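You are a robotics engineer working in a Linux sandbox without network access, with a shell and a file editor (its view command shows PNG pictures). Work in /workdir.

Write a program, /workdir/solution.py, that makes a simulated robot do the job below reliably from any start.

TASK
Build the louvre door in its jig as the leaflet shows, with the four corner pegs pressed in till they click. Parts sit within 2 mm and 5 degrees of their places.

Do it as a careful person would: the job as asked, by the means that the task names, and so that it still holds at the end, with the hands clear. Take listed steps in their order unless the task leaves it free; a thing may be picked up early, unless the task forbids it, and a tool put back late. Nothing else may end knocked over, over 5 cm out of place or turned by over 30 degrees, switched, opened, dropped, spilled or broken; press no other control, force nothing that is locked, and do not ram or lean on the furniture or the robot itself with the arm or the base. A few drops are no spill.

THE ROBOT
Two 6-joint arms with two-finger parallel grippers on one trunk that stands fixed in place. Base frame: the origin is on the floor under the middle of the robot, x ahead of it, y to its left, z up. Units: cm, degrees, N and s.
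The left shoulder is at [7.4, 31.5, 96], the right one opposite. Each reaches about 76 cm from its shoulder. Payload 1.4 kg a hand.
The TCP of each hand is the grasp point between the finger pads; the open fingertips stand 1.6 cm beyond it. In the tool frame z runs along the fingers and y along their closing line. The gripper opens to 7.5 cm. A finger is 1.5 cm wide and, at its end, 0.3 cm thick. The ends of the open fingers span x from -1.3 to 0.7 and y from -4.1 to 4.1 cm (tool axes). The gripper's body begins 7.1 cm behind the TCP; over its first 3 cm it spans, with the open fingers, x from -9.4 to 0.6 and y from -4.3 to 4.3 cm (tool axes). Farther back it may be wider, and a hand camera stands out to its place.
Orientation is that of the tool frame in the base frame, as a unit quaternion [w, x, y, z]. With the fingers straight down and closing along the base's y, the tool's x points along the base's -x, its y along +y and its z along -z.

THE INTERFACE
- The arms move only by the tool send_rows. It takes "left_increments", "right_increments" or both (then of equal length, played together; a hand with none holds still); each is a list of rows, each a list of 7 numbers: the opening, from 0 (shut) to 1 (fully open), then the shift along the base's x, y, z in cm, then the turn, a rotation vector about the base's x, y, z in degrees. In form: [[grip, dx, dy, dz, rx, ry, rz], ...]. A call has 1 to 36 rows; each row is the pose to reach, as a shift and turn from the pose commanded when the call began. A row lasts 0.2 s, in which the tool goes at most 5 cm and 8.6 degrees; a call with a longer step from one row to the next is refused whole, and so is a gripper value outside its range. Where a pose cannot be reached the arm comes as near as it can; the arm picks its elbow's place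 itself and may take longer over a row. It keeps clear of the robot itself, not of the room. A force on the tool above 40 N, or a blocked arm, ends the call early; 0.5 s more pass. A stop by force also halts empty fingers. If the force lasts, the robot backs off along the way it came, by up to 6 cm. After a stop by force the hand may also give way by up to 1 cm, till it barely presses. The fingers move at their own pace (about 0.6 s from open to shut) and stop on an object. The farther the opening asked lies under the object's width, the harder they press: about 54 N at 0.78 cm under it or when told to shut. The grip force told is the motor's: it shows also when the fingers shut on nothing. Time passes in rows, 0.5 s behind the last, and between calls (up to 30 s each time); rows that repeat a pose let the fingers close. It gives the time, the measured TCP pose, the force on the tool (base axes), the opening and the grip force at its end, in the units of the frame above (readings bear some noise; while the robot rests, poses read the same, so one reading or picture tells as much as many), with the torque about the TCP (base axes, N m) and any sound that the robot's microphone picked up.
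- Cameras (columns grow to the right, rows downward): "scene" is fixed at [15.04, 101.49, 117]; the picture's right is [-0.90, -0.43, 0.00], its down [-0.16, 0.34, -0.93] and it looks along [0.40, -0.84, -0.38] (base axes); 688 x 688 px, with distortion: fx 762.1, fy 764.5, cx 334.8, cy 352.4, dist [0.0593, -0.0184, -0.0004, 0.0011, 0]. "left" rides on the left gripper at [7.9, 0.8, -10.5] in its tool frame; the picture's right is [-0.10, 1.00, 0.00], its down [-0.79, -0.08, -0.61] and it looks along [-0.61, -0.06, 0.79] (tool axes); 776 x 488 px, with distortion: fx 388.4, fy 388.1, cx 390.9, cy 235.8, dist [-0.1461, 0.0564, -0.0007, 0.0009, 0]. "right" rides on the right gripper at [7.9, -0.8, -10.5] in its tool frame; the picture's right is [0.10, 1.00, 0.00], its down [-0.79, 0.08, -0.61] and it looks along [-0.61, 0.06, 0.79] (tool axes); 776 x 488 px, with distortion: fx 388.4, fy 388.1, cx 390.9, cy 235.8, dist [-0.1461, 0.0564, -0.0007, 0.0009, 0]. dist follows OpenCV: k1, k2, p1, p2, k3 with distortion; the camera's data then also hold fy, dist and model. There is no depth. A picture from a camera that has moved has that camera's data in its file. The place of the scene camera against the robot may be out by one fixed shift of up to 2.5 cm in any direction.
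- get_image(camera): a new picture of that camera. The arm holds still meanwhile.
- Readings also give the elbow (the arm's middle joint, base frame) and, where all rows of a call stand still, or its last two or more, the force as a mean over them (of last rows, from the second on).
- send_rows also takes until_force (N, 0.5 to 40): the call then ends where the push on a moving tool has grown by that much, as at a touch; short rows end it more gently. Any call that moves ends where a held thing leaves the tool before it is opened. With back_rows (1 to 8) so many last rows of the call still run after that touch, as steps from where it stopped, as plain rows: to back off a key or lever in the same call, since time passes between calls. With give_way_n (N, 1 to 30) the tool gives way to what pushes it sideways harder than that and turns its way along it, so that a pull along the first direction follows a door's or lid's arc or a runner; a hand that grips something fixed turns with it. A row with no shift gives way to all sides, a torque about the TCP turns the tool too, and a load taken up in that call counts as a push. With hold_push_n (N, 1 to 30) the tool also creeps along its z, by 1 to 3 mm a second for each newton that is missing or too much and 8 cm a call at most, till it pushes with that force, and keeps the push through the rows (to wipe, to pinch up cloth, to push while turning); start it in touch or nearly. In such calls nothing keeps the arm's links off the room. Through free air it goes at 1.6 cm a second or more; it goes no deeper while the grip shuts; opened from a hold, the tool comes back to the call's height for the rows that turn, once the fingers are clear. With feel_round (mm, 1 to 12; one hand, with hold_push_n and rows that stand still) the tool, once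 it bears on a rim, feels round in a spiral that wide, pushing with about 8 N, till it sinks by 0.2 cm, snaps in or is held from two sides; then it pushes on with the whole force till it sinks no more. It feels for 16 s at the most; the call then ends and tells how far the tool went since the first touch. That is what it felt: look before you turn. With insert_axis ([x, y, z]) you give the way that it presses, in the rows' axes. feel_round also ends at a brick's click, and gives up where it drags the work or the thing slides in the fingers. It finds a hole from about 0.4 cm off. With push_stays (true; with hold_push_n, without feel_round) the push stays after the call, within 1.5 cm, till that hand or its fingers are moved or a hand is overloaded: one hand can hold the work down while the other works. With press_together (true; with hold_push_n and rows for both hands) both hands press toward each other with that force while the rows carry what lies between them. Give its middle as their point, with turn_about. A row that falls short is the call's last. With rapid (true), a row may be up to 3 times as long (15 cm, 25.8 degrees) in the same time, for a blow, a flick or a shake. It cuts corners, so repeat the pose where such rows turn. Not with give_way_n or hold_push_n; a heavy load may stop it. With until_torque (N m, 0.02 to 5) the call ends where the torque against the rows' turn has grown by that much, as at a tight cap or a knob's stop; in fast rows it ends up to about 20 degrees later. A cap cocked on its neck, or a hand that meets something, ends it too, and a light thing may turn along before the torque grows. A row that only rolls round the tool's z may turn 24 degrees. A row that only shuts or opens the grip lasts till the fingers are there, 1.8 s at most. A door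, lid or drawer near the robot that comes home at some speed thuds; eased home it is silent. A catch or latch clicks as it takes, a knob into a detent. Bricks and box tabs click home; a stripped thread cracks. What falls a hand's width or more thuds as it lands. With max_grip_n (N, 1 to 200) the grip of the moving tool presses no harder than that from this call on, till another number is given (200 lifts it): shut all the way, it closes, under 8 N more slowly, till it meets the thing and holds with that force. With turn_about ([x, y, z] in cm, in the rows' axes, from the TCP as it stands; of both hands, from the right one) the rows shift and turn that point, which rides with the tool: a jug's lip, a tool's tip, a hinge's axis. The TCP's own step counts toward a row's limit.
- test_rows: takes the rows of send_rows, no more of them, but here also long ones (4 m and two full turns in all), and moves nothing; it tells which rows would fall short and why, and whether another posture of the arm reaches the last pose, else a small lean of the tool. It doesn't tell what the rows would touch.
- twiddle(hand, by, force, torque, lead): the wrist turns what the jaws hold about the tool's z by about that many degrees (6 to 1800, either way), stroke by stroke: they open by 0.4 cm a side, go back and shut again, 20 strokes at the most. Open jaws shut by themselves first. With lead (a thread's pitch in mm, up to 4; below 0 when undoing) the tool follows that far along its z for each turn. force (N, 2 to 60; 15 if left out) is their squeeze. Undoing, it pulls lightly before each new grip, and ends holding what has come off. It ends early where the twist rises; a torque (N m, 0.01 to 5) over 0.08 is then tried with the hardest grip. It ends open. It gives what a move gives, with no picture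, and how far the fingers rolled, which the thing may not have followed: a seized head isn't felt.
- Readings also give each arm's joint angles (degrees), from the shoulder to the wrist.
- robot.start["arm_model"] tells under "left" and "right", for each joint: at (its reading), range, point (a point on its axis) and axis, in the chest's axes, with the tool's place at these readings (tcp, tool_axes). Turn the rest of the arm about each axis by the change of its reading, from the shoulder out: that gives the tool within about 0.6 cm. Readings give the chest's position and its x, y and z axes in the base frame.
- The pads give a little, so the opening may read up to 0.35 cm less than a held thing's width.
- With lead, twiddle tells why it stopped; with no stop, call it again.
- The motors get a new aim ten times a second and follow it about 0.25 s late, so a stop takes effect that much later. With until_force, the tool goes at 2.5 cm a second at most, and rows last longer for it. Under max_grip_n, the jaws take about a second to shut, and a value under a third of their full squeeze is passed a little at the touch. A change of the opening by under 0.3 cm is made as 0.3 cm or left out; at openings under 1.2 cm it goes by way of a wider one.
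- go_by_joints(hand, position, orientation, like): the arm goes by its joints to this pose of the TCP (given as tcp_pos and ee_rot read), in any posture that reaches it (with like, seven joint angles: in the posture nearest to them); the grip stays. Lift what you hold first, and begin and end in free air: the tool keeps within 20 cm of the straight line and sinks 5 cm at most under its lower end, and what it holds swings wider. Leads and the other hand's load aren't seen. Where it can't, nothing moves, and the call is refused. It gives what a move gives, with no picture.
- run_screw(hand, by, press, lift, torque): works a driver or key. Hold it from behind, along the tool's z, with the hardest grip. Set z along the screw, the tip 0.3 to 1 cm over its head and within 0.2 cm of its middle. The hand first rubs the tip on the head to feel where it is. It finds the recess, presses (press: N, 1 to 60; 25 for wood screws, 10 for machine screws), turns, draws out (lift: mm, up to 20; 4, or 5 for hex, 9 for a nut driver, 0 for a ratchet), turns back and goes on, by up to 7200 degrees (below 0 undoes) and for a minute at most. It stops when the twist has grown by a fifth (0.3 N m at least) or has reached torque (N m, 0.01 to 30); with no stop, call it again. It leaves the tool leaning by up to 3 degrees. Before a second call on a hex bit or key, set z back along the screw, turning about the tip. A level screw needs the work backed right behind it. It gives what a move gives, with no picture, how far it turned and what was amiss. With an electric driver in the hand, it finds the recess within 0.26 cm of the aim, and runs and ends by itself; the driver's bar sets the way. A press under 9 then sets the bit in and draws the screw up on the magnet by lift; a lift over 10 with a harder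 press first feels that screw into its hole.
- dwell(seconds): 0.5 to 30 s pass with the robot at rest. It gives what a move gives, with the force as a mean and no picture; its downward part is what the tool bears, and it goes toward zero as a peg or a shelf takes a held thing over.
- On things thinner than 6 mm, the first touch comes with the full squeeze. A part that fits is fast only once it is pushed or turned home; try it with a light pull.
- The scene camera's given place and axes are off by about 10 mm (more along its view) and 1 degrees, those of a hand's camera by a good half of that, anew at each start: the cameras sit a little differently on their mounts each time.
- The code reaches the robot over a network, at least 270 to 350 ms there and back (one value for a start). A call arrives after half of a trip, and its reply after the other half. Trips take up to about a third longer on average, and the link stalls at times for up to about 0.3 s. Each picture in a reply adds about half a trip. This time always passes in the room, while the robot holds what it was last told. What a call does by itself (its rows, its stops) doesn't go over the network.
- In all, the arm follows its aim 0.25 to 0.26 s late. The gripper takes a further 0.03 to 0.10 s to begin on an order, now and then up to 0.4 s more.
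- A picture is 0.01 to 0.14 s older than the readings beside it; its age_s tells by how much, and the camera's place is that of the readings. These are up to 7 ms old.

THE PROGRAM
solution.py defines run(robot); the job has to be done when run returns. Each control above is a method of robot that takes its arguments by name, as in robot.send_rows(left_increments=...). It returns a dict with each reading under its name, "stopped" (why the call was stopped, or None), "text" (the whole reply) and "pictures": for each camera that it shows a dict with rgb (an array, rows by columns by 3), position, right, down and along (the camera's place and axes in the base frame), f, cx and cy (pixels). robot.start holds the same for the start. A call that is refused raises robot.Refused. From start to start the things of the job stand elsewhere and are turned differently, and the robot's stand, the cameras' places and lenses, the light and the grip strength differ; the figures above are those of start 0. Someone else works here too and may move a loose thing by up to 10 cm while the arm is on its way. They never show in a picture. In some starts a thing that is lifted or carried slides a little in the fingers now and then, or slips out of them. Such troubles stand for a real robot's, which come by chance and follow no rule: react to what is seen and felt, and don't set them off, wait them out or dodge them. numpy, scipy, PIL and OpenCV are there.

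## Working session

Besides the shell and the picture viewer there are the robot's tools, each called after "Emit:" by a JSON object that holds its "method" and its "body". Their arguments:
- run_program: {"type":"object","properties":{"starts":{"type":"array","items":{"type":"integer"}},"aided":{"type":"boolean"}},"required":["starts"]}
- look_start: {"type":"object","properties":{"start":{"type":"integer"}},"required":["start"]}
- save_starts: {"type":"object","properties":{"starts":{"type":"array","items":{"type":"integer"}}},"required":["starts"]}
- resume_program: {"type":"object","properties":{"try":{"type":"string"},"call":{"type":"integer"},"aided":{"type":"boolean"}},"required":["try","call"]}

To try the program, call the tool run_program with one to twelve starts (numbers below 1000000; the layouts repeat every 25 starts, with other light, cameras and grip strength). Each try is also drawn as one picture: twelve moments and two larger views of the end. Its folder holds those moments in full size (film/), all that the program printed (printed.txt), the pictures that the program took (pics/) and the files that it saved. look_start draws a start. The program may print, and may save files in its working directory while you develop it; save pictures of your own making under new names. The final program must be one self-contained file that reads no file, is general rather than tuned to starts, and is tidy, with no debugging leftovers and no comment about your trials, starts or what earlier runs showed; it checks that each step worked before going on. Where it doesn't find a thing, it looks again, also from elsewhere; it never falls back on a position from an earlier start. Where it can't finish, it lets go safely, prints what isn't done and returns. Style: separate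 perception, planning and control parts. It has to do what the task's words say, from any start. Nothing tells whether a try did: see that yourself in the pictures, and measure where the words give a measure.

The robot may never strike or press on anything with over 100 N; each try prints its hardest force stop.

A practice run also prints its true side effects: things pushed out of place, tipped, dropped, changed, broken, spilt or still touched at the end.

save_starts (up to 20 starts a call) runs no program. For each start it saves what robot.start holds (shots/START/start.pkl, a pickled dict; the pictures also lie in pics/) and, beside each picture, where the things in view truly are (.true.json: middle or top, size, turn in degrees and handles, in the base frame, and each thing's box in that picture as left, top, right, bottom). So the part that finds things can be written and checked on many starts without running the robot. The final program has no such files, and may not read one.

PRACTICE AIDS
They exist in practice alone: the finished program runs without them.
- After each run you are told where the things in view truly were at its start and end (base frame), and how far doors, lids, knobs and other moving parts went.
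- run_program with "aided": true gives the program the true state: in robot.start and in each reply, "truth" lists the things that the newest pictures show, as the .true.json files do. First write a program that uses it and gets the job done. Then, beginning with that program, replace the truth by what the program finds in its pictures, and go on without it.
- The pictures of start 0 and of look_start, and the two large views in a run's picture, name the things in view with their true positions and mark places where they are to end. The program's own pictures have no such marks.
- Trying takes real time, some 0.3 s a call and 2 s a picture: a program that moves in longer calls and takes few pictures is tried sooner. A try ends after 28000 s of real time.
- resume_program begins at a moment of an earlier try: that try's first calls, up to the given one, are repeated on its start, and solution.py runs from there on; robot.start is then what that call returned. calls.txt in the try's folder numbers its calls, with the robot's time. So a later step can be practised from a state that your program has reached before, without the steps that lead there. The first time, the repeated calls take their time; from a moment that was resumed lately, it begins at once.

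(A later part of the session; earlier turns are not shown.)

```bash
cd /workdir; cat src/f_planning.py; cat dev/final.sh
```

```text
# ======================================================================================
# Planning: clearances, routes, viewpoints
# ======================================================================================

HOVER, DRAW_BACK = 4.5, 10.0
FINGERTIPS = shift(z=FINGER_TIP)
UNDER_CHEST = CHEST + CHEST.moved(shift(z=-4.5))


def pointing(yaw=0.0, pitch=0.0, roll=0.0):
    """Fingers down with the camera on the -x side; a positive pitch lowers the camera's side."""
    return turn(z=yaw) @ turn(x=roll) @ turn(y=180 - pitch)


@functools.cache
def gripper_cloud(opening):
    """Balls that cover the gripper, its camera and the wrist: x, y, z and radius, in the tool frame."""
    balls = []
    along, rear, thick = np.array(FINGER_SECTIONS)[::-1].T
    for z in (1.6, 1.1, 0.6, 0.0, -0.6, -1.2, -2, -3, -4, -5, -6.1):
        back, out = np.interp(z, along, rear), np.interp(z, along, thick)
        balls += [(x, side * (opening / 2 + y), z, 0.05 * (FINGER_TIP - z))
                  for x in np.linspace(back, FINGER_FRONT, 4) for y in (0, out) for side in BOTH]
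    balls += [(x, y, z, 0.7) for x in (0.4, -3, -6, -9.2) for y in (-4.2, 0, 4.2) for z in (-7.2, -10)]
    balls += [(-4.4, 0, -13, 3.6), (-4.4, 0, -17, 5.5), (1, 0, -12, 1.0), (4.5, 0, -11.5, 1.2), (8.3, 0, -11, 2.1)]
    return np.array(balls)


def gripper_blocks(opening):
    """Boxes that cover the gripper, its camera and the wrist, in the tool frame."""
    blocks = Blocks.box((-9.6, -4.8, -22), (1, 4.8, -6.1)) + Blocks.box((0, -2, -13.5), (10.5, 2, -9))
    along, rear, thick = np.array(FINGER_SECTIONS)[::-1].T
    for side, z in itertools.product(BOTH, np.arange(-6.1, 1, 1.1)):
        blocks += Blocks.box((np.interp(z, along, rear), side * opening / 2, z),
                             (FINGER_FRONT, side * (opening / 2 + np.interp(z, along, thick)), z + 1.1))
    return blocks


def clearance(tool, opening, obstacles, load=None):
    """The least gap between the obstacles and the gripper, or the points that it carries."""
    balls = gripper_cloud(round(opening, 1))
    if load is not None:
        balls = np.vstack([balls, np.c_[load, np.zeros(len(load))]])
    return (obstacles.near(tool[:3, 3], 26).distance(apply(tool, balls[:, :3])) - balls[:, 3]).min()


def working_gap(scene, hand, tool, opening, obstacles):
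    """The clearance at a pose that is come to from above; the robot keeps off its chest by what its motors read."""
    gap = clearance(tool, opening, obstacles)
    if gap > 0 and clearance(tool, opening, UNDER_CHEST) < 4:
        return min(gap, clearance(scene.calibration.as_read(hand, tool), opening, UNDER_CHEST) - 0.8)
    return gap


def joint_path(hand, stations, step=3.5, swing=6.0):
    """Tool poses, one to a row, that pass through these joint angles."""
    path = []
    for start, end in zip(stations, stations[1:]):
        probes = [forward(hand, joints) for joints in np.linspace(start, end, 7)]
        moves = np.array([to_twist(inverse(a) @ b) for a, b in zip(probes, probes[1:])])
        rows = 6 * max(np.linalg.norm(moves[:, :3], axis=1).max() / step,
                       np.linalg.norm(moves[:, 3:], axis=1).max() / swing)
        path += [forward(hand, joints) for joints in np.linspace(start, end, int(rows) + 2)[1:]]
    return path


def routes(hand, start, end):
    """Ways from one pose to another, from the shortest to the widest."""
    def raised(tool, height, inward):
        joints = backward(hand, shift(z=height) @ tool)
        joints += np.array([0, -1, 1, 0, 0, 0]) * (inward + max(0, 28 - joints[2]) / 2)
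        return np.clip(joints, JOINT_LOW + 2, JOINT_HIGH - 2)

    first, last = backward(hand, start), backward(hand, end)
    yield joint_path(hand, [first, last])
    for height, inward in ((2, 0), (4, 0), (7, 0), (5, 6), (10, 0), (10, 10), (14, 20)):
        yield joint_path(hand, [first, raised(start, height, inward), raised(end, height, inward), last])


def viewpoints(target, distance, yaw, pitch=0.0, roll=0.0):
    """Tool poses whose camera sees the target above the fingertips, from the wanted one outward."""
    options = sorted(itertools.product(range(0, -181, -15), BOTH, range(-30, 51, 5), (1, 0.85, 0.7, 1.2)),
                     key=lambda o: (o[0] / 35) ** 2 + ((o[2] - pitch) / 15) ** 2 + ((o[3] - 1) / 0.2) ** 2)
    for aside, side, dip, share in options:
        eye_line = shift(*(share * distance * rot(y=-22) @ (0, 0, -1) - (7.9, 0, -10.5)))
        yield pose(target) @ pointing(yaw + side * aside, dip, roll) @ eye_line


# ======================================================================================
# Planning: how to take a part so that it can be put where it is wanted
# ======================================================================================

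@dataclasses.dataclass
class Plan:
    cost: float
    hand: str
    part: Part
    held: np.ndarray        # the part's pose in the tool frame
    width: float
    opening: float
    roll: float             # of the fingers against the part, as they meet it
    target: np.ndarray = None  # the part's pose in the jig's frame; none if it is to be handed over
    seat: Seat = None       # none if the part is only to be laid down
    has_slid: bool = False

    @property
    def points(self):
        return apply(self.held, np.vstack([self.part.kind.corners, self.part.kind.shape.points[::3]]))


def rest_frames(part):
    """Frames in the part whose z points up and whose y crosses it, each with the half width and the half height."""
    length, width, depth = part.kind.size
    if part.kind is not PEG:
        quarter = max(range(4), key=lambda k: (part.pose @ turn(x=90 * k))[2, 2] + 0.3 * (k == 0))
        return [(part.pose @ turn(x=90 * quarter) @ end, *((depth, width) if quarter % 2 else (width, depth)))
                for end in END_FOR_END]
    if abs(part.pose[2, 0]) > 0.7:
        return [(pose(part.pose[:3, 3], rot(z=yaw)), width, length) for yaw in range(0, 360, 15)]
    lying = part.pose @ turn(x=np.degrees(np.arctan2(-part.pose[2, 1], part.pose[2, 2])))
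    return [(lying @ turn(z=yaw), length if yaw % 180 else width, depth) for yaw in range(0, 360, 90)]


def grip_choices(kind, width, height, for_seat):
    """The pitches, the slants (roll and yaw) and the shifts along the part with which it may be met.

    A slat or a peg may be met at a slant; it turns square to the fingers as they shut.
    A lying peg is stood up by taking it with the hand leaning one way, and leaning the hand the other way.
    """
    pitches, square = range(-40, 41, 5), [(0, 0)]
    if kind is not PEG:
        rolls = (0, 10, -10, 16, -16, 20, -20, 27, -27, 33, -33) if width < 0.4 else (0,)
        if kind is SLAT and width > 0.4:
            return () if for_seat else pitches, [(0, 0), (6, 0), (-6, 0)], (0, -1.5, -3, -6, -9, 1.2, 3.5)
        if kind is STRIP:  # keep off the blocks that it rests on, or the fingers would take the whole tray
            return pitches, square, (0, -1.5, -3, -4.5)
        return pitches, [(roll, 0) for roll in rolls], (0, -1.5, -3, -4.5, 1.2)
    if height > 1:
        return pitches, square, (0,)
    if for_seat:
        return (37, 41, 45) if width < 1 else (), square, (0.45,)
    if width > 1:
        return (*range(-30, 43, 6), 45, 48), [(0, 0), (0, 12), (0, -12)], (0,)
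    return pitches, list(itertools.product((0, 12, -12), (0, 25, -25))), (0, 0.8, -0.8)


def grips(part, seat):
    """Ways to take the part from above, for this seat or for none.

    Each entry is a pose of the part in the shut fingers, its width, and the ways to come by it: cost, tool pose, roll.
    """
    kind, for_seat = part.kind, seat is not None
    for frame, width, height in rest_frames(part):
        pitches, slants, changes = grip_choices(kind, width, height, for_seat)
        lowest = max(height - (seat or kind).grip_depth, 0.03 - height)
        ground = frame[2, 3] - height - (width * abs(frame[2, 1]) if kind is STRIP else 0)
        pivot = frame @ shift(z=0 if kind is PEG else (lowest + height) / 2)
        swings = np.array([pivot @ turn(z=yaw) @ turn(x=roll) @ inverse(pivot) for roll, yaw in slants])
        tips = np.array([(x, y * (width + 0.7), FINGER_TIP, 1) for x in (FINGER_FRONT, FINGER_REAR) for y in BOTH])
        lifts = (0, 0.2, 0.4) if kind is PEG and not for_seat and 0.15 < abs(part.pose[2, 0]) <= 0.7 else (0,)
        for pitch, change, lift in itertools.product(pitches, changes, lifts):
            corner = max(FINGER_FRONT * np.sin(np.radians(pitch)), FINGER_REAR * np.sin(np.radians(pitch)))
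            ahead = 0.85 * np.sin(np.radians(pitch)) if kind is PEG and width > 1 else -kind.grip_offset
            square = frame @ shift(ahead - change, 0, lowest + corner + lift) @ pointing(0, pitch) @ inverse(FINGERTIPS)
            tools = swings @ square
            tools[:, 2, 3] += np.maximum(0, ground + 0.03 - (tools[:, 2] @ tips.T).min(1))
            cost = ((pitch + 5) / 20) ** 2 + (change / min(1.5, kind.size[0] / 2.5)) ** 2 + 12 * lift
            if kind is PEG and width > 1:  # taken by its ends, a peg that leans on something tips up
                cost += 1 + (part.pose[2, 0] / 0.09) ** 2
            if kind is PEG and for_seat and height < 1:
                cost = (45 - pitch) / 8
            costs = cost + np.abs(slants) @ (1 / 4, 1 / 6)
            yield inverse(square) @ part.pose, 2 * width, costs, tools, np.array(slants)[:, 0]


def loosening(part, tool, roll):
    """The moves that free a slat from its slots while fingers that meet it with this roll hold it lightly.

    Twisted by more than its play, it would take the rack along.
    So it is levered out about its other end, which holds the rack down.
    """
    if part.way_out[2] < 0.95 or abs(roll) < 12:
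        return np.array([shift(*1.6 * part.way_out)])
    end = -np.sign((inverse(level(part.pose)) @ tool @ FINGERTIPS)[0, 3])
    corner = level(part.pose) @ shift(8.5 * end, 0, -1.3)
    raised = np.array([corner @ shift(z=-sink) @ turn(y=end * angle) for angle, sink in ((5, 0.2), (14, 0.25))])
    return raised @ inverse(corner)


def reach_costs(calibration, hand, tools):
    """The cost of working near the joints' limits at these poses and just above them."""
    room = np.minimum(calibration.room(hand, tools), calibration.room(hand, shift(z=3) @ tools))
    stretch = np.linalg.norm(tools[..., :3, 3] - arm_base(hand), axis=-1) / 300
    return np.where((room > 3) & (tools[..., 2, 2] < -0.5), (np.maximum(14 - room, 0) / 5) ** 2 + stretch, np.inf)


def gap_cost(gap):
    return np.inf if gap < 0.02 else 8 * max(0, 0.45 - gap)


def picks(scene, part, hand, seat, obstacles):
    """For each pose of the part in the shut fingers, the best way to come by it; the plans have no target yet."""
    for hold, width, costs, tools, rolls in grips(part, seat):
        costs, best = costs + reach_costs(scene.calibration, hand, tools), None
        for failed in scene.failed_grips:
            costs += 4 * np.exp(-np.square((tools - failed) / (0.35, 0.35, 0.35, 3)).sum((1, 2)))
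        for k in np.argsort(costs):
            if costs[k] >= (best.cost if best else np.inf):
                break
            freed = loosening(part, tools[k], rolls[k])[-1] @ tools[k] if part.kind is SLAT else tools[k]
            if scene.calibration.room(hand, freed) < 1:
                continue
            gaps = [(working_gap(scene, hand, tools[k], width + 2 * margin, obstacles), margin)
                    for margin in (0.7, 0.5, 0.3)]
            gap, margin = max(gaps, key=lambda entry: min(entry[0] + 0.1, entry[1]))
            if (cost := costs[k] + gap_cost(gap)) < (best.cost if best else np.inf):
                best = Plan(cost, hand, part, inverse(tools[k]) @ part.pose, width, width + 2 * margin, rolls[k])
        if best:
            yield best, hold


def best_delivery(scene, hand, options, targets, extras, seat, obstacles, limit=np.inf):
    """The best of these ways to take a part, with the best of these targets in the jig's frame; or None."""
    if not options:
        return None
    best, places = None, np.array(targets)[None] @ inverse(np.array([hold for _, hold in options]))[:, None]
    total = reach_costs(scene.calibration, hand, scene.jig @ places) / (2 if seat else 1)
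    total += np.array([plan.cost for plan, _ in options])[:, None] + extras
    for k, t in np.transpose(np.unravel_index(np.argsort(total, None)[:3000], total.shape)):
        plan = options[k][0]
        if total[k, t] >= limit:
            break
        gap = working_gap(scene, hand, scene.jig @ places[k, t], plan.width + 0.6, obstacles)
        cost = total[k, t] + gap_cost(gap + 0.8 * (plan.part.kind is SLAT))
        if seat and cost < limit:
            cost += reach_costs(scene.calibration, hand, scene.jig @ seat.stations(places[k, t])[:2]).max()
        if cost < limit:
            best, limit = dataclasses.replace(plan, cost=cost, target=targets[t], seat=seat), cost
    return best


def best_plan(scene, part, targets, extras=0, seat=None, without=()):
    """The best way to move a part to one of these poses in the jig's frame with one grip, or None."""
    obstacles, best = scene.obstacles(part, *without), None
    for hand in HANDS:
        options = list(picks(scene, part, hand, seat, obstacles))
        limit = best.cost if best else np.inf
        best = best_delivery(scene, hand, options, targets, extras, seat, obstacles, limit) or best
    return best


def plan_to_seat(scene, part, seat, without=()):
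    """The camera comes very low when a lying peg is taken for its seat; only over the jig is that known to be safe.

    A strip that leans on its dowels can be held by a corner only.
    """
    risk = 12 * (part.kind is PEG and not scene.over_jig(part.pose))
    risk += 10 * (part.kind is STRIP and tilt(part.pose) > 20)
    return best_plan(scene, part, seat.poses, risk, seat, without)


def meeting_costs(calibration, hand, tools):
    """The cost of meeting the other hand at these poses, from straight behind and with the wrist on its own side."""
    room = np.minimum(calibration.room(hand, tools), calibration.room(hand, tools @ shift(z=-DRAW_BACK)))
    wrists = tools[:, :3, 3] - tools[:, :3, :3] @ WRIST_TO_TCP
    fine = (room > 6) & (wrists[:, 1] * SIDE[hand] > 7) & (wrists[:, 0] > 24) & (wrists[:, 2] > 92)
    return np.where(fine, (np.maximum(25 - room, 0) / 12) ** 2 + (1 + tools[:, 2, 2]) / 2, np.inf)


def plan_hand_over(scene, load, seat):
    """The other hand's plan to take a held part over in the air and bring it to this seat, or None."""
    kind, taker, giver = load.part.kind, OTHER[load.hand], gripper_blocks(load.width + 1.6)
    places = np.tile(np.eye(4), (12000, 1, 1))
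    places[:, :3, :3] = Rotation.random(len(places), random_state=0).as_matrix()
    places[:, :3, 3] = RANDOM.uniform((32, -5, 94), (44, 5, 100), (len(places), 3))
    giving = meeting_costs(scene.calibration, load.hand, places @ inverse(load.held))
    places, giving, options = places[giving < np.inf], giving[giving < np.inf], []
    for (grip, width, costs, _, _), same in itertools.product(grips(Part(kind, np.eye(4), None), seat),
                                                              kind.symmetries[::2]):
        hold = grip @ same
        gap = min(clearance(load.held @ inverse(hold) @ shift(z=-back), width + 1.8, giver) for back in (0, 2, HOVER))
        if costs[0] < 5 and gap > 0.5 and len(places):
            taking = meeting_costs(scene.calibration, taker, places @ inverse(hold))
            total = costs[0] + giving + taking + max(0, 1.5 - gap)
            offered = Part(kind, places[total.argmin()], None)
            options.append((Plan(total.min(), taker, offered, hold, width, width + 1.8, 0), hold))
    return best_delivery(scene, taker, options, seat.poses, 0, seat, scene.obstacles(load.part))


def plans_by_hand_over(scene, part, seat):
    """Ways to take a part so that the other hand can take it over."""
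    for hand in HANDS:
        options = sorted(picks(scene, part, hand, None, scene.obstacles(part)), key=lambda option: option[0].cost)
        for plan, hold in options[:12:4]:
            if onward := plan_hand_over(scene, dataclasses.replace(plan, held=hold), seat):
                yield dataclasses.replace(plan, cost=plan.cost + onward.cost + 3)
                break


def spare_place(scene, load):
    """Where to put a part down: the first slot of the rack that is free and in reach, or where the first stile lay."""
    kind, (first, (place, *_)) = load.part.kind, next(iter(scene.vacated.items()))
    floor = level(place, place[2, 3] - first.size[2] + kind.underside)
    slots = [[slot] for slot in scene.vacated.get(SLAT, ()) if kind is SLAT and abs(slot[2, 2]) > 0.95
             and scene.loose().distance(slot[None, :3, 3])[0] > 0.8]
    for choices in slots + [[floor @ shift(x) @ turn(z=yaw) for x in (-5, 0, 5) for yaw in (0, 15, -15)]]:
        places = np.array([choice @ same for choice in choices for same in kind.symmetries])
        costs = reach_costs(scene.calibration, load.hand, places @ inverse(load.held))
        if costs.min() < np.inf:
            break
    return places[costs.argmin()]


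def plan_to_bench(scene, peg):
    """The best way to take a peg without touching the tray and lay it beside that, clear of the other pegs; or None."""
    places = [level(tray.pose @ shift(x, -6), BENCH + PegShape.RADIUS) @ turn(z=yaw)
              for tray in scene.known(TRAY) for x in (-7, -3.5, 0, 3.5) for yaw in (60, 90, 120)]
    targets = [inverse(scene.jig) @ place @ same for place in places for same in ROUND
               if scene.loose().distance(place[None, :3, 3])[0] > 3.5]
    raised = Part(PEG, shift(z=0.25) @ peg.pose, None)
    plan = best_plan(scene, raised, targets, without=[peg]) if targets else None
    return plan and dataclasses.replace(plan, part=peg, held=plan.held @ inverse(raised.pose) @ peg.pose)


def resting_places(kind):
    """Where a part can be laid down on the jig's panel for a new grip."""
    if kind is PEG:
        return [shift(x, y, PANEL + PegShape.RADIUS) @ turn(z=yaw)
                for x in (-6, -2, 2, 6) for y in (-3.5, 0, 3.5) for yaw in range(0, 180, 30)]
    if kind in FRAME:
        return [shift(x, y, PANEL + kind.size[2]) @ end
                for x in (0, 1.5, -1.5) for y in (0, 3.5, -3.5) for end in END_FOR_END[:3 - len(kind.symmetries)]]
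    return []


def ways_on(scene, seat):
    """The poses in which a part for this seat can be laid down, and the cost of the way on from each of them."""
    kind, others = seat.kind, scene.known(seat.kind)
    obstacles, ways = scene.obstacles(*others), []
    for place in resting_places(kind):
        resting = Part(kind, scene.jig @ place, None)
        if obstacles.distance(apply(shift(z=0.5) @ resting.pose, kind.corners)).min() > 0.35 \
                and (plan := plan_to_seat(scene, resting, seat, others)):
            ways += [(place @ same, plan.cost + 1.2) for same in kind.symmetries]
    return zip(*ways) if ways else ((), ())


def plan_next(scene, seat):
    """The next move for this seat; a part that lies on the jig comes first, since it is in the way."""
    parts = scene.known(seat.kind)
    on_jig = [part for part in parts if scene.over_jig(part.pose)]
    return plan_move(scene, seat, on_jig) or plan_move(scene, seat, parts)


def plan_move(scene, seat, parts):
    """The cheapest move that brings one of these parts to this seat, or on its way there."""
    for pushed_aside in ((), parts) if seat.kind is PEG else ((),):
        plans = [plan for part in parts if (plan := plan_to_seat(scene, part, seat, pushed_aside))]
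        if parts and min((plan.cost for plan in plans), default=np.inf) > (6 if seat.kind is PEG else 2):
            targets, onward = ways_on(scene, seat)
            plans += [plan for part in parts
                      if targets and (plan := best_plan(scene, part, targets, onward, None, pushed_aside))]
        if seat.kind is not PEG and min((plan.cost for plan in plans), default=np.inf) > 9:
            plans += [plan for part in parts[:3] for plan in plans_by_hand_over(scene, part, seat)]
        if plans:
            return min(plans, key=lambda plan: plan.cost)
    return None


def centred(kind, held):
    """A part's pose in the tool frame once the fingers have shut on it."""
    across = max(held[:3, :3].T, key=lambda axis: abs(axis[1]))
    if kind is PEG and abs(held[1, 0]) < 0.7:
        across = np.cross(held[:3, 0], np.cross((0, 1, 0), held[:3, 0]))
    swing = Rotation.align_vectors([(0, 1, 0)], [across * np.sign(across[1])])[0].as_matrix()
    square = shift(z=1) @ pose(matrix=swing) @ shift(z=-1) @ held
    return shift(y=-square[1, 3]) @ square


# ======================================================================================
# Planning: pressing and sliding parts, and shifting and turning the jig
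# ======================================================================================

CORNER_WIDTH = 1.19
JIG_CORNERS = [shift(x * end, y * side, 0.2) @ turn(z=yaw)
               for x, y, yaw in ((15.19, 9.3, 90), (12.3, 12.19, 0)) for end in BOTH for side in BOTH]


def plan_press(scene, point):
    """The best hand and tool pose whose shut fingertips bear on this point; point and pose are in the jig's frame."""
    options = list(itertools.product(range(0, 360, 15), range(0, 46, 5)))
    tools = np.array([shift(*point) @ pointing(yaw, pitch) @ inverse(FINGERTIPS) for yaw, pitch in options])
    costs = [((np.array(options)[:, 1] - 5) / 12) ** 2 + reach_costs(scene.calibration, hand, scene.jig @ tools)
             + reach_costs(scene.calibration, hand, shift(z=-4) @ scene.jig @ tools) for hand in HANDS]
    obstacles = scene.obstacles()
    for h, k in np.transpose(np.unravel_index(np.argsort(costs, None), np.shape(costs))):
        if costs[h][k] < np.inf and working_gap(scene, HANDS[h], shift(z=2) @ scene.jig @ tools[k], 0, obstacles) > 1.2:
            return HANDS[h], tools[k]
    raise Trouble("the place to press on is out of reach")


def way_clear(scene, part):
    """The shortest shift that gives the fingers room on both sides of a part; zero if there is no better place."""
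    def room(way):
        passing = min(obstacles.distance(outline + share * way).min() for share in (0.3, 0.6, 1))
        return np.tanh(obstacles.distance(flanks + way).min() / 1.2) - 0.07 * np.linalg.norm(way) - 9 * (passing < -0.2)

    obstacles, (frame, width, height) = scene.obstacles(part), rest_frames(part)[0]
    sides = np.array([(x, side * width, height - 0.3) for x in np.linspace(-1, 1, 9) for side in BOTH])
    flanks, outline = (apply(frame, sides * (length, 1, 1)) for length in (5, part.kind.size[0]))
    return max((rot(z=angle) @ (distance, 0, 0) for distance in (0, 1.2, 2, 3, 5) for angle in range(0, 360, 30)),
               key=room)


def jig_handles(scene):
    """Where the jig can be held: frames in it whose y crosses the handle at the fingertips, and the handle's width."""
    stiles, rails, *_ = scene.steps
    handles = [(corner, CORNER_WIDTH) for corner in JIG_CORNERS[:4]]
    handles += [(seat.taken @ shift(x, 0, 0.2), 3.6) for seat in stiles if seat.taken is not None for x in (-7, 0)]
    handles += [(seat.taken @ shift(z=z), 3.6) for seat in rails if seat.taken is not None for z in (-0.3, 0.5)]
    return [(frame @ end, width) for frame, width in handles for end in END_FOR_END]


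def working_place(scene, seat):
    """The nearest place for the jig at which the arms reach this seat, and it can't tip over the bench's edge."""
    (x, y), first_jig = scene.jig[:2, 3], scene.first_jig
    square = 90 * round(heading(scene.jig) / 90)
    y = y if square else np.clip(y, first_jig[1, 3] - 1.2, first_jig[1, 3] + 1.2)
    mat = max([first_jig[0, 3]] + [tray.pose[0, 3] for tray in scene.known(TRAY)])
    nearest, farthest = max(36.7, mat - 14), min(39.8 + abs(y) / 3, 38 + 0.38 * abs(abs(y) - 9.7))
    if seat.kind in (SLAT, STRIP) or seat.kind is PEG and (scene.jig @ seat.pose)[0, 3] < x:
        nearest = max(nearest, mat - 9.5)
    if seat.kind in (SLAT, STRIP):
        nearest, farthest = max(nearest, 39.6 * (seat.kind is SLAT)), 44
    yaw = square + np.clip(heading(scene.jig) - square, -4, 4)
    return shift(max(min(x, farthest), nearest), y, JIG_FLOOR) @ turn(z=yaw)


def jig_miss(place, goal):
    corners = [(16 * end, 13 * side, 0) for end in BOTH for side in BOTH]
    return np.linalg.norm(apply(place, corners) - apply(goal, corners), axis=1).max()


def plan_haul(scene, goal, hands):
    """The stroke that brings the jig nearest to the goal, or None.

    Gives the hand, the tool's pose in the jig's frame, the opening and the tool's last pose.
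    """
    obstacles, strokes = scene.obstacles(), []
    for (frame, width), pitch, share in itertools.product(jig_handles(scene), (0, -15, 15, 30), (1, 0.55)):
        tool = frame @ shift(z=0.012 * abs(pitch)) @ pointing(0, pitch) @ inverse(FINGERTIPS)
        start, end = scene.jig @ tool, between(scene.jig, goal, share) @ tool
        lever, way = np.cross((0, 0, 1), (start - scene.jig)[:3, 3]), (end - start)[:3, 3]
        slide = np.linalg.solve(np.eye(3) + np.outer(lever, lever) / 15 ** 2, way)
        yaw = np.degrees(lever @ slide / 15 ** 2)
        miss = jig_miss(shift(*slide) @ scene.jig @ turn(z=yaw), goal)
        strokes += [(miss + abs(pitch) / 40 - frame[2, 3] * (frame[2, 3] < 1.5) / 5
                     + reach_costs(scene.calibration, hand, np.array([start, end])).sum() / 3, hand, tool, width, end)
                    for hand in hands]
    for cost, hand, tool, width, end in sorted(strokes, key=lambda stroke: stroke[0]):
        for margin in (0.6, 0.25):
            if cost < np.inf and working_gap(scene, hand, scene.jig @ tool, width + 2 * margin, obstacles) > 0.05 \
                    and working_gap(scene, hand, end, width + 2 * margin, scene.fixtures) > 0.5:
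                return hand, tool, width + 2 * margin, end
    return None


def carrying_grip(scene, hand, corner, way):
    """The cost and the tool's poses for holding this corner, which may swivel, while the jig goes this way."""
    paths, costs, obstacles = [], [], scene.fixtures + scene.loose()
    for end, first, last in itertools.product(END_FOR_END, (-15, 0, 10, 20), (-15, 0, 10, 20, 30)):
        paths.append(way @ [corner @ end @ shift(z=0.012 * abs(pitch)) @ pointing(0, pitch) @ inverse(FINGERTIPS)
                            for pitch in np.linspace(first, last, len(way))])
        room = scene.calibration.room(hand, paths[-1]).min()
        costs.append((max(0, 18 - room) / 5) ** 2 + (abs(first) + abs(last - first)) / 15 if room > 3 else np.inf)
    for k in np.argsort(costs):
        if costs[k] < np.inf and all(working_gap(scene, hand, tool, CORNER_WIDTH + 1.2, obstacles) > 0.3
                                     for tool in paths[k]):
            return costs[k], paths[k]
    return np.inf, None


def plan_turn(scene):
    """How both hands lift the jig by opposite corners and give it about a quarter turn toward the leaflet's view of it.

    Gives the poses of each hand's tool on the way, or None.
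    """
    def free_round(place):
        return min(loose.distance(apply(place, JIG.points)).min(), 1.6)

    loose, best, least = scene.loose(), None, np.inf
    shares = np.r_[0, 0, 0, 0, np.linspace(0, 1, 22), 1, 1, 1, 1, 1]
    heights = np.r_[0, 1, 2.2, 3.6, 5 + 4 * np.sin(np.linspace(0, np.pi, 22)), 3.6, 2.5, 1.5, 0.5, 0]
    squares = (90, -90) if abs(heading(scene.jig)) > 135 else (0,)
    for square, askew, x in itertools.product(squares, (0, 6, -6, 13, -13, 20, -20), (41, 40, 39)):
        end = max((shift(x, scene.first_jig[1, 3] + y, JIG_FLOOR) @ turn(z=square + askew)
                   for y in sorted(np.arange(-4, 4.1, 0.5), key=abs)), key=free_round)
        way = np.array([shift(z=height) @ between(scene.jig, end, share) for share, height in zip(shares, heights)])
        for corner in JIG_CORNERS:
            if (way @ corner - way)[:, 1, 3].min() > 2:
                costs, paths = zip(*(carrying_grip(scene, hand, half @ corner, way)
                                     for hand, half in zip(HANDS, END_FOR_END)))
                if (cost := sum(costs) + abs(askew) / 8 + 2 * (41 - x) + 10 * (1.6 - free_round(end))) < least:
                    best, least = dict(zip(HANDS, paths)), cost
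                    LOG("   turn", square + askew, end[:2, 3], round(free_round(end), 1), corner[:2, 3], np.array(costs), [path[[0, -1], 2, 2] for path in paths])  # dev
    return best
#!/bin/bash
cd /workdir; cat src/[a-z]_*.py | grep -v '  # dev$' > solution.py
python - <<'P'
import ast,re,builtins
s=open('/workdir/solution.py').read(); t=ast.parse(s)
assert 'LOG' not in s and 'checkpoint' not in s and '# dev' not in s
for f in ast.walk(t):
    if isinstance(f,ast.FunctionDef):
        st={n.id for n in ast.walk(f) if isinstance(n,ast.Name) and isinstance(n.ctx,ast.Store)}|{a.arg for a in f.args.args}
        ld={n.id for n in ast.walk(f) if isinstance(n,ast.Name) and isinstance(n.ctx,ast.Load)}
        if st-ld-{'_','self'}: print('unused in',f.name,st-ld-{'_','self'})
names=[f.name for f in ast.walk(t) if isinstance(f,(ast.FunctionDef,ast.ClassDef))]+[n.id for a in t.body if isinstance(a,ast.Assign) for x in a.targets for n in ast.walk(x) if isinstance(n,ast.Name)]+[n.attr for n in ast.walk(t) if isinstance(n,ast.Attribute) and isinstance(n.ctx,ast.Store)]
for n in set(names):
    if len(re.findall(r'\b'+n+r'\b',s))<2 and n not in('run',) and not n.startswith('__'): print('unused',n)
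L=[len(l) for l in s.split('\n')]; print(len(L),'lines; >120:',sum(l>120 for l in L),'>130:',sum(l>130 for l in L),'max',max(L))
P
python dev/chk.py
```

```bash
cd /workdir; cat src/k_job.py; cat src/h_control.py; cat dev/t34.py
```

```text
# ======================================================================================
# The job
# ======================================================================================

class Job:
    def __init__(self, robot):
        self.rig = Rig(robot)
        self.scene, self.scout = self.rig.scene, Scout(self.rig)
        self.handler = Handler(self.rig, self.scout)

    def fetch(self, seat):
        """Take up a part for this seat."""
        plan = plan_next(self.scene, seat)
        if plan is None:
            self.scout.survey_anew(seat.kind)
            plan = plan_next(self.scene, seat)
        if plan is None:
            self.make_room(seat.kind)
            raise Trouble(f"there is no {seat.kind.name} that can be taken")
        LOG("==", seat.name, plan.hand, "cost", round(plan.cost, 1), "to seat" if plan.seat else "to hand" if plan.target is None else "to rest", plan.part.pose[:3, 3], "roll", plan.roll, "held", plan.held[:3, 3], plan.held[:3, 0])  # dev
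        taken_from = plan.part.pose
        self.handler.pick(plan)
        has_other_place = np.linalg.norm((plan.part.pose - taken_from)[:2, 3]) > 2.5
        if seat.kind is SLAT and plan.seat and plan.cost > 7 and has_other_place:
            self.handler.put_back()  # into a handier slot of the rack, for a better grip

    def make_room(self, kind):
        """If a part of this kind is hemmed in, slide it clear."""
        for part in self.scene.known(kind) if kind is not PEG else ():
            if (way := way_clear(self.scene, part)).any():
                LOG("== slide", kind.name, way)  # dev
                return self.handler.slide(part, way)

    def looks_at(self, seat, view):
        """This picture, if any, then more from round the seat; slats and strips have to be seen from the side."""
        hand = view.hand if view and seat.kind is not STRIP else HANDS[int((self.scene.jig @ seat.pose)[1, 3] < 0)]
        sides = {SLAT: ((-65, -8), (-110, 0), (-40, -15)), STRIP: ((-85, 15), (-60, 25), (-105, 5))}
        yield from [view] if view and seat.kind not in sides else []
        for yaw, pitch in sides.get(seat.kind, ((-40, 15), (-85, 15), (0, 15))):
            yield self.rig.look_at(hand, (self.scene.jig @ seat.pose)[:3, 3], 20 if seat.kind is PEG else 26,
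                                   yaw * SIDE[hand], pitch)

    def inspect(self, seat, first_view=None):
        """See how the part in this seat sits; one that has gone astray counts as loose again."""
        scene, kind, amiss = self.scene, seat.kind, []
        for view in self.looks_at(seat, first_view):
            jig = scene.sight_jig(view) if view is first_view else self.scout.sight_jig(view)
            fit = None if jig is None else scene.sight_in_seat(view, jig, seat)
            LOG(f"  RESULT {seat.name} v{view.number}", fit and (fit.count, round(fit.share, 2), to_twist(inverse(seat.turned_like(seat.nominal, fit.pose)) @ fit.pose), round(seat.height_of(fit.pose), 2)))  # dev
            if fit and seat.height_of(fit.pose) < 0.25:
                return seat.note(fit.pose)
            amiss += [fit] if fit else []
            if len(amiss) > 1 and amiss[0].share + amiss[1].share > 1.4:
                break
        seat.taken, seat.presses = None, 0
        if not amiss:
            raise Lost(kind, (scene.jig @ seat.pose)[:3, 3])
        fit = max(amiss, key=lambda fit: fit.merit)
        scene.add(Part(kind, scene.jig @ fit.pose, fit.cov))
        raise Trouble(f"the {seat.name} does not sit right")

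    def advance(self, seat, sure):
        """Do the next thing that this seat needs."""
        self.handler.shift_jig(seat)
        if abs(heading(self.scene.jig)) > 45:
            self.handler.turn_jig()
        elif seat.taken is None:
            if self.scene.load is None:
                self.fetch(seat)
            elif self.scene.load.target is None:
                self.handler.hand_over(seat)
            elif self.scene.load.seat is None:
                self.handler.relay(sure)
            else:
                self.inspect(seat, self.handler.insert(sure))
                seat.done = seat.kind is not PEG
        elif seat.kind is PEG:
            view, clicked = self.handler.press(seat.taken[:3, 3] + (0, 0, PegShape.HALF))
            seat.presses += 1
            self.inspect(seat, view)
            seat.done = clicked or seat.presses > 1 and seat.taken[2, 3] < 2.2
        else:
            self.inspect(seat)
            seat.done = True

    def fill(self, seat):
        """Work on this seat till its part is home; what goes wrong is cleared up and tried anew."""
        troubles = 0
        for _ in range(40):
            if seat.done:
                return
            try:
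                try:
                    self.advance(seat, sure=troubles > 0)
                except Trouble:
                    if self.scene.load:
                        self.handler.check_load()
                    raise
            except Lost as lost:
                LOG("LOST", lost, lost.near)  # dev
                self.scout.search(lost.kind, lost.near)
            except Trouble as trouble:
                LOG("TROUBLE", trouble)  # dev
                troubles += 1
                if troubles > 5:
                    raise
        raise Trouble(f"the {seat.name} is not in")

    def review(self, step):
        """Look over a step's parts once more; gives those that the picture doesn't bear out: they are not done."""
        scene = self.scene
        hand = min(self.rig.busy, default="left")
        view = self.rig.look_at(hand, scene.jig[:3, 3] - (2, 0, 0), 32, -20 * SIDE[hand], 10)
        jig = scene.sight_jig(view)
        for seat in step:
            fit = None if jig is None else scene.sight_in_seat(view, jig, seat)
            LOG(f"  review {seat.name} v{view.number}", fit and (fit.count, round(fit.share, 2), round(seat.height_of(fit.pose), 2)))  # dev
            seat.done = fit is not None and seat.height_of(fit.pose) < 0.3
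        return [seat for seat in step if not seat.done]

    def look_round(self):
        self.scout.calibrate()
        views = self.scout.survey("right")
        self.scout.survey("left")
        for peg in self.scout.pegs_on_brink(views):
            self.secure(peg)

    def secure(self, peg):
        """Lay a peg that is about to roll away on the bench; if that fails, it is looked for in its turn."""
        plan = plan_to_bench(self.scene, peg)
        LOG("== secure", plan and (plan.cost, plan.roll, plan.held[:3, 3], plan.held[:3, 0], (self.scene.jig @ plan.target)[:3, 3]))  # dev
        with contextlib.suppress(Trouble):
            if plan:
                self.handler.pick(plan, by_touch=False)
                peg.pose = self.scene.jig @ plan.target
        self.empty_hands()
        self.scene.vacated.clear()

    def build(self):
        """Do the leaflet's steps in their order; each one is looked over before the next begins."""
        for step in self.scene.steps:
            if all(seat.done for seat in step) and step is not self.scene.steps[-1]: continue  # dev
            for seat in step:
                if not seat.done: checkpoint(self)  # dev
                self.fill(seat)
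            for _ in range(2 * (step[0].kind is not PEG)):
                doubted = self.review(step)
                for seat in doubted:
                    self.fill(seat)
                if not doubted:
                    break

    def empty_hands(self):
        with contextlib.suppress(Trouble):
            if self.scene.load:
                self.handler.put_back()
        with contextlib.suppress(Trouble):
            if self.scene.load:
                self.handler.lay_down(spare_place(self.scene, self.scene.load))

    def finish(self):
        """Put down what is still held, and take the hands away."""
        self.empty_hands()
        for hand in HANDS:
            with contextlib.suppress(Trouble):
                self.rig.park(hand)


def run(robot):
    job = Job(robot)
    try:
        job.look_round()
        job.build()
    except Trouble as trouble:
        print(f"Stopped: {trouble}.")
    finally:
        job.finish()
    undone = [seat.name for seat in job.scene.seats if not seat.done]
    print("Not done: " + ", ".join(undone) if undone else "The louvre door is built.")


# ======================================================================================
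# Control: one arm with its gripper and camera
# ======================================================================================

FULL_OPENING, NARROW = 7.5, 1.3
FLEX = 0.08  # cm per N by which the arm bends without its motors reading it
JOINT_LAG = np.array([0.1, 0.33, 0.15, 0.2, 0.2, 0.1])


def send(moves, **options):
    """One call for one arm or both, each with its poses as read; gives the number of rows, or 0 if any fell short."""
    robot, aims = next(iter(moves)).robot, {arm: arm.aim for arm in moves}
    rows = {f"{arm.hand}_increments": arm.rows(readings) for arm, readings in moves.items()}
    try:
        reply = robot.send_rows(**rows, **options)
    except robot.Refused as refusal:
        for arm in moves:
            arm.aim = aims[arm]
        raise Trouble(f"a move was refused: {refusal}") from refusal
    fell_short = reply["stopped"] or any("out of reach" in key for key in reply)
    for arm in moves:
        arm.note(reply)
        if fell_short:
            arm.aim, arm.lead = arm.reading, np.zeros(6)
    return 0 if fell_short else min(map(len, rows.values()))


class Arm:
    """Moves are given as true poses of the tool; the calibration turns them into what the motors read."""

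    def __init__(self, robot, hand, calibration):
        self.robot, self.hand, self.calibration = robot, hand, calibration
        self.note(robot.start)
        self.aim, self.lead, self.opening = self.reading, np.zeros(6), self.width
        self.given_mount = inverse(self.reading) @ picture_pose(robot.start["pictures"][hand])
        self.mount = self.given_mount

    def note(self, reply):
        w, x, y, z = reply[f"{self.hand}_ee_rot"]
        self.reading = pose(reply[f"{self.hand}_tcp_pos"], Rotation.from_quat([x, y, z, w]).as_matrix())
        self.width, self.force = reply[f"{self.hand}_gripper_width"], reply[f"{self.hand}_contact_force"]
        self.reply = reply

    @property
    def tool(self):
        return self.calibration.truly(self.hand, self.reading)

    def as_read(self, tool):
        return self.calibration.as_read(self.hand, tool)

    def reaches(self, tool, room=2.0):
        return joint_room(backward(self.hand, self.as_read(tool))) > room

    def rows(self, readings):
        """Rows for as many of these poses as one call takes; each joint is led by what friction holds it back."""
        def led(reading):
            joints = backward(self.hand, reading)
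            return forward(self.hand, joints + self.lead) @ inverse(forward(self.hand, joints)) @ reading

        start, rows = led(self.aim), []
        for reading in readings[:36]:
            if np.linalg.norm(rotvec(reading[:3, :3] @ start[:3, :3].T)) > 125:
                break
            change = backward(self.hand, reading) - backward(self.hand, self.aim)
            self.aim, self.lead = reading, np.clip(self.lead + 2 * change, -JOINT_LAG, JOINT_LAG)
            at = led(reading)
            rows.append(np.r_[self.opening / FULL_OPENING, at[:3, 3] - start[:3, 3],
                              rotvec(at[:3, :3] @ start[:3, :3].T)])
        return np.round(rows, 4).tolist()

    def play(self, readings, **options):
        """Send these poses as rows; tells whether they all ran."""
        while readings:
            if not (count := send({self: readings}, **options)):
                return False
            readings = readings[count:]
        return True

    def trace(self, tools, step=2.0, **options):
        """Go through these poses in straight lines."""
        return self.play(self.bridge(map(self.as_read, tools), step), **options)

    def move(self, tool, step=2.0, **options):
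        return self.trace([tool], step, **options)

    def miss(self, tool, points):
        return np.linalg.norm(apply(self.tool, points) - apply(tool, points), axis=1).max()

    def settle(self, tool, points=((0, 0, FINGER_TIP),), tolerance=0.12, tries=4):
        """In free air: correct the aim until these points of the tool are where they should be."""
        for _ in range(tries):
            if self.miss(tool, points) < tolerance:
                break
            self.aim = between(self.aim, self.reading, 0.65)
            self.move(tool)

    def push(self, tool, force):
        """Aim so far beyond this pose that the fingertips, held there, push with this force."""
        reading = self.as_read(tool)
        joints = backward(self.hand, reading)
        beyond = joints + give(self.hand, joints, force)
        aim = forward(self.hand, beyond) @ inverse(forward(self.hand, joints)) @ reading
        return self.play(self.bridge([aim], 0.6))

    def touch_down(self, tool):
        """Lower the tool to this pose and on, till it bears on something; tells how much lower that lay."""
        for depth in (0.45, 0.85, 1.25):
            self.move(shift(z=-depth) @ tool, step=0.5)
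            sunk = tool[2, 3] - self.tool[2, 3]
            if sunk < depth - 0.22:
                break
        return max(0.0, sunk - 0.3)

    def haul(self, end):
        """Drag what the fingers hold to this pose, with up to 20 N; tells whether it was held back by more."""
        start = wanted = here = self.tool
        way, force = (end - start)[:3, 3], np.zeros(3)
        length = np.linalg.norm(way)
        for _ in range(int(length) + 16):
            here = shift(*-FLEX * force) @ self.tool
            gone = (here - start)[:3, 3] @ way / length
            force += 1.5 * (wanted - here)[:3, 3]
            LOG("   haul", round(gone, 1), force, (wanted - here)[:3, 3], self.force)  # dev
            wanted = between(start, end, np.clip((gone + 1.2) / length, 0, 1))
            over = gone > length - 0.25 or np.linalg.norm(force) > 20
            if over or not self.push(shift(*FLEX * force) @ wanted, force):
                break
        self.move(here, step=1.0)
        return np.linalg.norm(force) > 20

    def press(self, tool):
        """Bear down from this pose ever harder, following what gives way; tells whether it clicked."""
        wanted, force = self.tool, 0.0
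        for _ in range(26):
            force = max(0.0, force + 6 * min(0.55, self.tool[2, 3] - wanted[2, 3]))
            wanted = shift(z=self.tool[2, 3] - 0.55 - tool[2, 3]) @ tool
            moved = self.push(wanted, -force * UP)
            LOG("   press", round(force, 1), apply(self.tool, (0, 0, 1.6)) - apply(tool, (0, 0, 1.6)), self.force)  # dev
            if "snap" in self.reply.get("heard", ""):
                return True
            aside = np.linalg.norm((self.tool - tool)[:2] @ FINGERTIPS[:, 3])
            if not moved or force > 42 or self.force[2] > 32 or aside > 1.6:
                break
        return False

    def holds(self, width):
        """Whether the shut fingers have something of this width between them; the pads give a little."""
        return abs(self.width - width + 0.12) < 0.3

    def grip(self, opening, **options):
        self.opening = opening
        self.play([self.aim], **options)

    def travel(self, tool, obstacles, load, opening):
        """Go by the shortest free way to a pose (a little lower, if need be), with this load or else this opening."""
        def gap(reading, width=max(self.width, opening)):
            return min(clearance(self.calibration.truly(self.hand, reading), width, obstacles, load),
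                       clearance(reading, width, CHEST))

        ends = [self.as_read(shift(z=-drop) @ tool) for drop in (0, 0.8, 1.6, 2.4)]
        end = next((end for end in ends if joint_room(backward(self.hand, end)) > 0.5
                    and (end is ends[0] or gap(end) > 0.3)), ends[0])
        needed, tried = min(1.2, gap(self.aim) - 0.1, gap(end) - 0.1), []
        for path in routes(self.hand, self.aim, end):
            tried.append((min(map(gap, path)), path))
            if tried[-1][0] > needed:
                break
        least, path = max(tried, key=lambda entry: entry[0])
        if least < min(needed, 0):
            raise Trouble("no free way for the arm")
        rows = self.bridge(path + [end])
        if load is None:  # the fingers close up only once nothing is between them
            hemmed_in = list(itertools.takewhile(lambda row: gap(row, opening) < 0.5, [self.aim, *rows[:-1]]))
            if opening < self.width - 0.3 and hemmed_in and self.play(rows[:len(hemmed_in)]):
                rows = rows[len(hemmed_in):]
            self.opening = opening
        if not self.play(rows):
            if load is not None or "left the tool" not in str(self.reply["stopped"]):
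                self.back_off()
                raise Trouble("the arm was stopped on its way")
            self.travel(tool, obstacles, load, opening)

    def back_off(self):
        """Move a little toward where the arm has most room."""
        out = (self.tool[:3, 3] - arm_base(self.hand)) * (1, 1, 0)
        out *= np.sign(32 - np.linalg.norm(out)) / np.linalg.norm(out)
        return any(self.move(shift(*way) @ self.tool) for way in (3 * out + 2.5 * UP, 4 * out, 3 * UP))

    def bridge(self, path, step=4.3):
        """The same path with rows put in where a step is too long."""
        rows = [self.aim]
        for reading in path:
            move = to_twist(inverse(rows[-1]) @ reading)
            count = int(max(np.linalg.norm(move[:3]) / step, np.linalg.norm(move[3:]) / min(6.8, 3 * step))) + 1
            rows += [between(rows[-1], reading, row / count) for row in range(1, count + 1)]
        return rows[1:]

    def look(self):
        picture = self.robot.get_image(camera=self.hand)["pictures"][self.hand]
        self.reading = picture_pose(picture) @ inverse(self.given_mount)
        return View(picture, self.tool, self.mount, self.width, self.hand, self.reading)

    def find_camera(self, pictures):
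        """Find where the camera truly sits from the fingers in these pictures, each given with its opening."""
        prior = carry_spread(spread(0.3, 0.3, 0.8, 0.35, 0.35, 0.35), self.given_mount)
        place, cov = np.eye(4), prior
        for picture, opening in pictures:
            fit = locate(View(picture, np.eye(4), self.given_mount), finger_shape(self.hand, opening),
                         place, cov, searches=4)
            if fit.share > 0.6:
                place, cov = fit.pose, fit.cov
        self.mount = inverse(place) @ self.given_mount
        return cov is not prior
from tools import *
import lib
exec(open('/workdir/dev/hooks.py').read().split("VIEWS=[0]")[0],lib.__dict__)
src=open('/workdir/dev/hooks.py').read(); exec('KINDS='+src.split('KINDS=')[1],lib.__dict__)
class R: pass
def job_of(run,s,ck=None):
    d=f'/workdir/runs/{run:03d}_start{s}'
    if ck is None: ck=max(int(p.split('ck')[-1][:-4]) for p in glob.glob(d+'/ck*.pkl'))
    return lib.restore(R(),f'{d}/ck{ck}.pkl')
def show(p): return p and f"{p.hand} {p.cost:.1f} {not p.seat and p.target[:2,3]} roll {p.roll} {p.held[:3,3]} {p.held[:3,0]}"
if __name__=='__main__':
  for s in (45,46,38):
    j=job_of(22,s); sc=j.scene
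    for seat in sc.seats[:4]:
        if seat.taken is not None: seat.note(seat.taken)
    print(s,'jig',sc.jig[:3,3],heading(sc.jig))
    for seat in sc.steps[2]: seat.taken=None
    for p in sc.known(PEG):
        print('  peg',p.pose[:3,3],p.pose[:3,0],round(p.share,2))
        for seat in sc.steps[2]:
            print('     ',seat.name,show(plan_to_seat(sc,p,seat)),'|',show(plan_to_rest(sc,p,seat)))
```

```bash
cd /workdir; ls runs/063_start313/*.pkl | head -50; grep -n "peg" runs/063_start313/printed.txt | cut -c1-200 | tail -50
```

```text
runs/063_start313/ck125.pkl
runs/063_start313/ck153.pkl
runs/063_start313/ck182.pkl
runs/063_start313/ck212.pkl
runs/063_start313/ck315.pkl
runs/063_start313/ck375.pkl
runs/063_start313/ck451.pkl
runs/063_start313/ck53.pkl
runs/063_start313/ck704.pkl
runs/063_start313/v000.pkl
runs/063_start313/v001.pkl
runs/063_start313/v002.pkl
runs/063_start313/v003.pkl
runs/063_start313/v004.pkl
runs/063_start313/v005.pkl
runs/063_start313/v006.pkl
runs/063_start313/v007.pkl
runs/063_start313/v008.pkl
runs/063_start313/v009.pkl
runs/063_start313/v010.pkl
runs/063_start313/v011.pkl
runs/063_start313/v012.pkl
runs/063_start313/v013.pkl
runs/063_start313/v014.pkl
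runs/063_start313/v015.pkl
runs/063_start313/v016.pkl
runs/063_start313/v017.pkl
runs/063_start313/v018.pkl
runs/063_start313/v019.pkl
runs/063_start313/v020.pkl
runs/063_start313/v021.pkl
runs/063_start313/v022.pkl
runs/063_start313/v023.pkl
runs/063_start313/v024.pkl
runs/063_start313/v025.pkl
runs/063_start313/v026.pkl
runs/063_start313/v027.pkl
runs/063_start313/v028.pkl
runs/063_start313/v029.pkl
runs/063_start313/v030.pkl
runs/063_start313/v031.pkl
runs/063_start313/v032.pkl
runs/063_start313/v033.pkl
runs/063_start313/v034.pkl
runs/063_start313/v035.pkl
runs/063_start313/v036.pkl
runs/063_start313/v037.pkl
runs/063_start313/v038.pkl
runs/063_start313/v039.pkl
runs/063_start313/v040.pkl
```

```bash
cd /workdir; grep -n "==\|TROUBLE\|LOST\|DEPTH\|load" runs/063_start313/printed.txt | cut -c1-220 | tail -40; cat dev/hooks.py | head -80
```

```text
# ---- development hooks
import pickle, time
np.set_printoptions(precision=2, suppress=True, linewidth=200)
class Counter:
    def __init__(s, robot): s._r=robot; s.n=0; s.t=0
    def __getattr__(s, k):
        f=getattr(s._r,k)
        if k in('start','Refused'): return f
        def g(**kw):
            s.n+=1; r=f(**kw); s.t=r.get('time',s.t)
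            if r.get('stopped'): LOG('   STOP',s.n,r['stopped'][:150])
            for key in r:
                if 'heard' in key or 'reach' in key: LOG('   NOTE',s.n,key,r[key],*([r[key.split()[0]+k] for k in ('_tcp_pos','_ee_rot','_joint angles')] if 'reach' in key else []))
            return r
        return g
VIEWS=[0]; LOADS=[None]
_look=Arm.look
def look(self):
    v=_look(self); v.number=VIEWS[0]; VIEWS[0]+=1
    d={k:x for k,x in v.picture.items() if k!='rgb'}
    d['png']=cv2.imencode('.png',v.rgb)[1]
    pickle.dump(dict(pic=d,tool=v.tool,mount=v.mount,opening=self.width,hand=v.hand,reading=v.reading,call=self.robot.n,load=LOADS[0] and LOADS[0].load and LOADS[0].load.held,cal=(self.calibration.state.copy(),self.calibration.cov.copy())),open(f'v{v.number:03d}.pkl','wb'))
    return v
Arm.look=look
LOGF=open('log.txt','w'); ROBOT=[None]
def LOG(*a): print(f'[{ROBOT[0].n}]',*a,file=LOGF,flush=True)
_ci=Counter.__init__
def ci(s,robot): _ci(s,robot); ROBOT[0]=s
Counter.__init__=ci
KINDS={k.name:k for k in (LEFT_STILE,RIGHT_STILE,RAIL,PEG,SLAT,STRIP,TRAY)}
class _P(pickle.Pickler):
    def persistent_id(s,o):
        if isinstance(o,Kind): return ('kind',o.name)
        if isinstance(o,Counter): return ('robot',)
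        if isinstance(o,type) and o.__name__ in globals() and globals()[o.__name__] is o and o.__module__==Job.__module__: return ('cls',o.__name__)
        if isinstance(o,dict) and 'pictures' in o and 'text' in o: return ('reply',)
        if isinstance(o,list) and any(o is v for v in LEAD_IN.values()): return ('lead',[k for k,v in LEAD_IN.items() if v is o][0])
    def reducer_override(s,o):
        if type(o).__module__==Job.__module__ and not isinstance(o,type) and hasattr(o,'__dict__') and not callable(o): return (object.__new__,(type(o),),o.__dict__)
        return NotImplemented
def checkpoint(job):
    LOADS[0]=job.scene
    _P(open(f'ck{ROBOT[0].n}.pkl','wb')).dump(job); LOG('CHECKPOINT')
def restore(robot,path):
    class U(pickle.Unpickler):
        def persistent_load(s,i): return {'kind':lambda:KINDS[i[1]],'robot':lambda:robot,'cls':lambda:globals()[i[1]],'reply':lambda:None,'lead':lambda:LEAD_IN[i[1]]}[i[0]]()
    job=U(open(path,'rb')).load(); robot.n=int(path.split('ck')[-1][:-4]); return job
def refresh(job):
    sc=job.scene; old={s.name:s for s in sc.seats}; sc.steps=leaflet_steps()
    for new in sc.seats:
        o=old[new.name]; new.taken,new.done,new.presses=o.taken,o.done,getattr(o,'presses',0)
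    sc.failed_grips=[]; job.handler.strokes=0; job.handler.barred=[]
    if not hasattr(job.scout,'lost_at'): job.scout.lost_at={}
    if not hasattr(sc,'vacated'): sc.vacated={LEFT_STILE:shift(job.scout.first_jig[0,3],job.scout.first_jig[1,3]-19.5,76.3)}
    for p in sc.parts: p.sought=False
    sc.leaflet_side=29
    sc.vacated={k:(v if isinstance(v,list) else [v]) for k,v in sc.vacated.items()}
```

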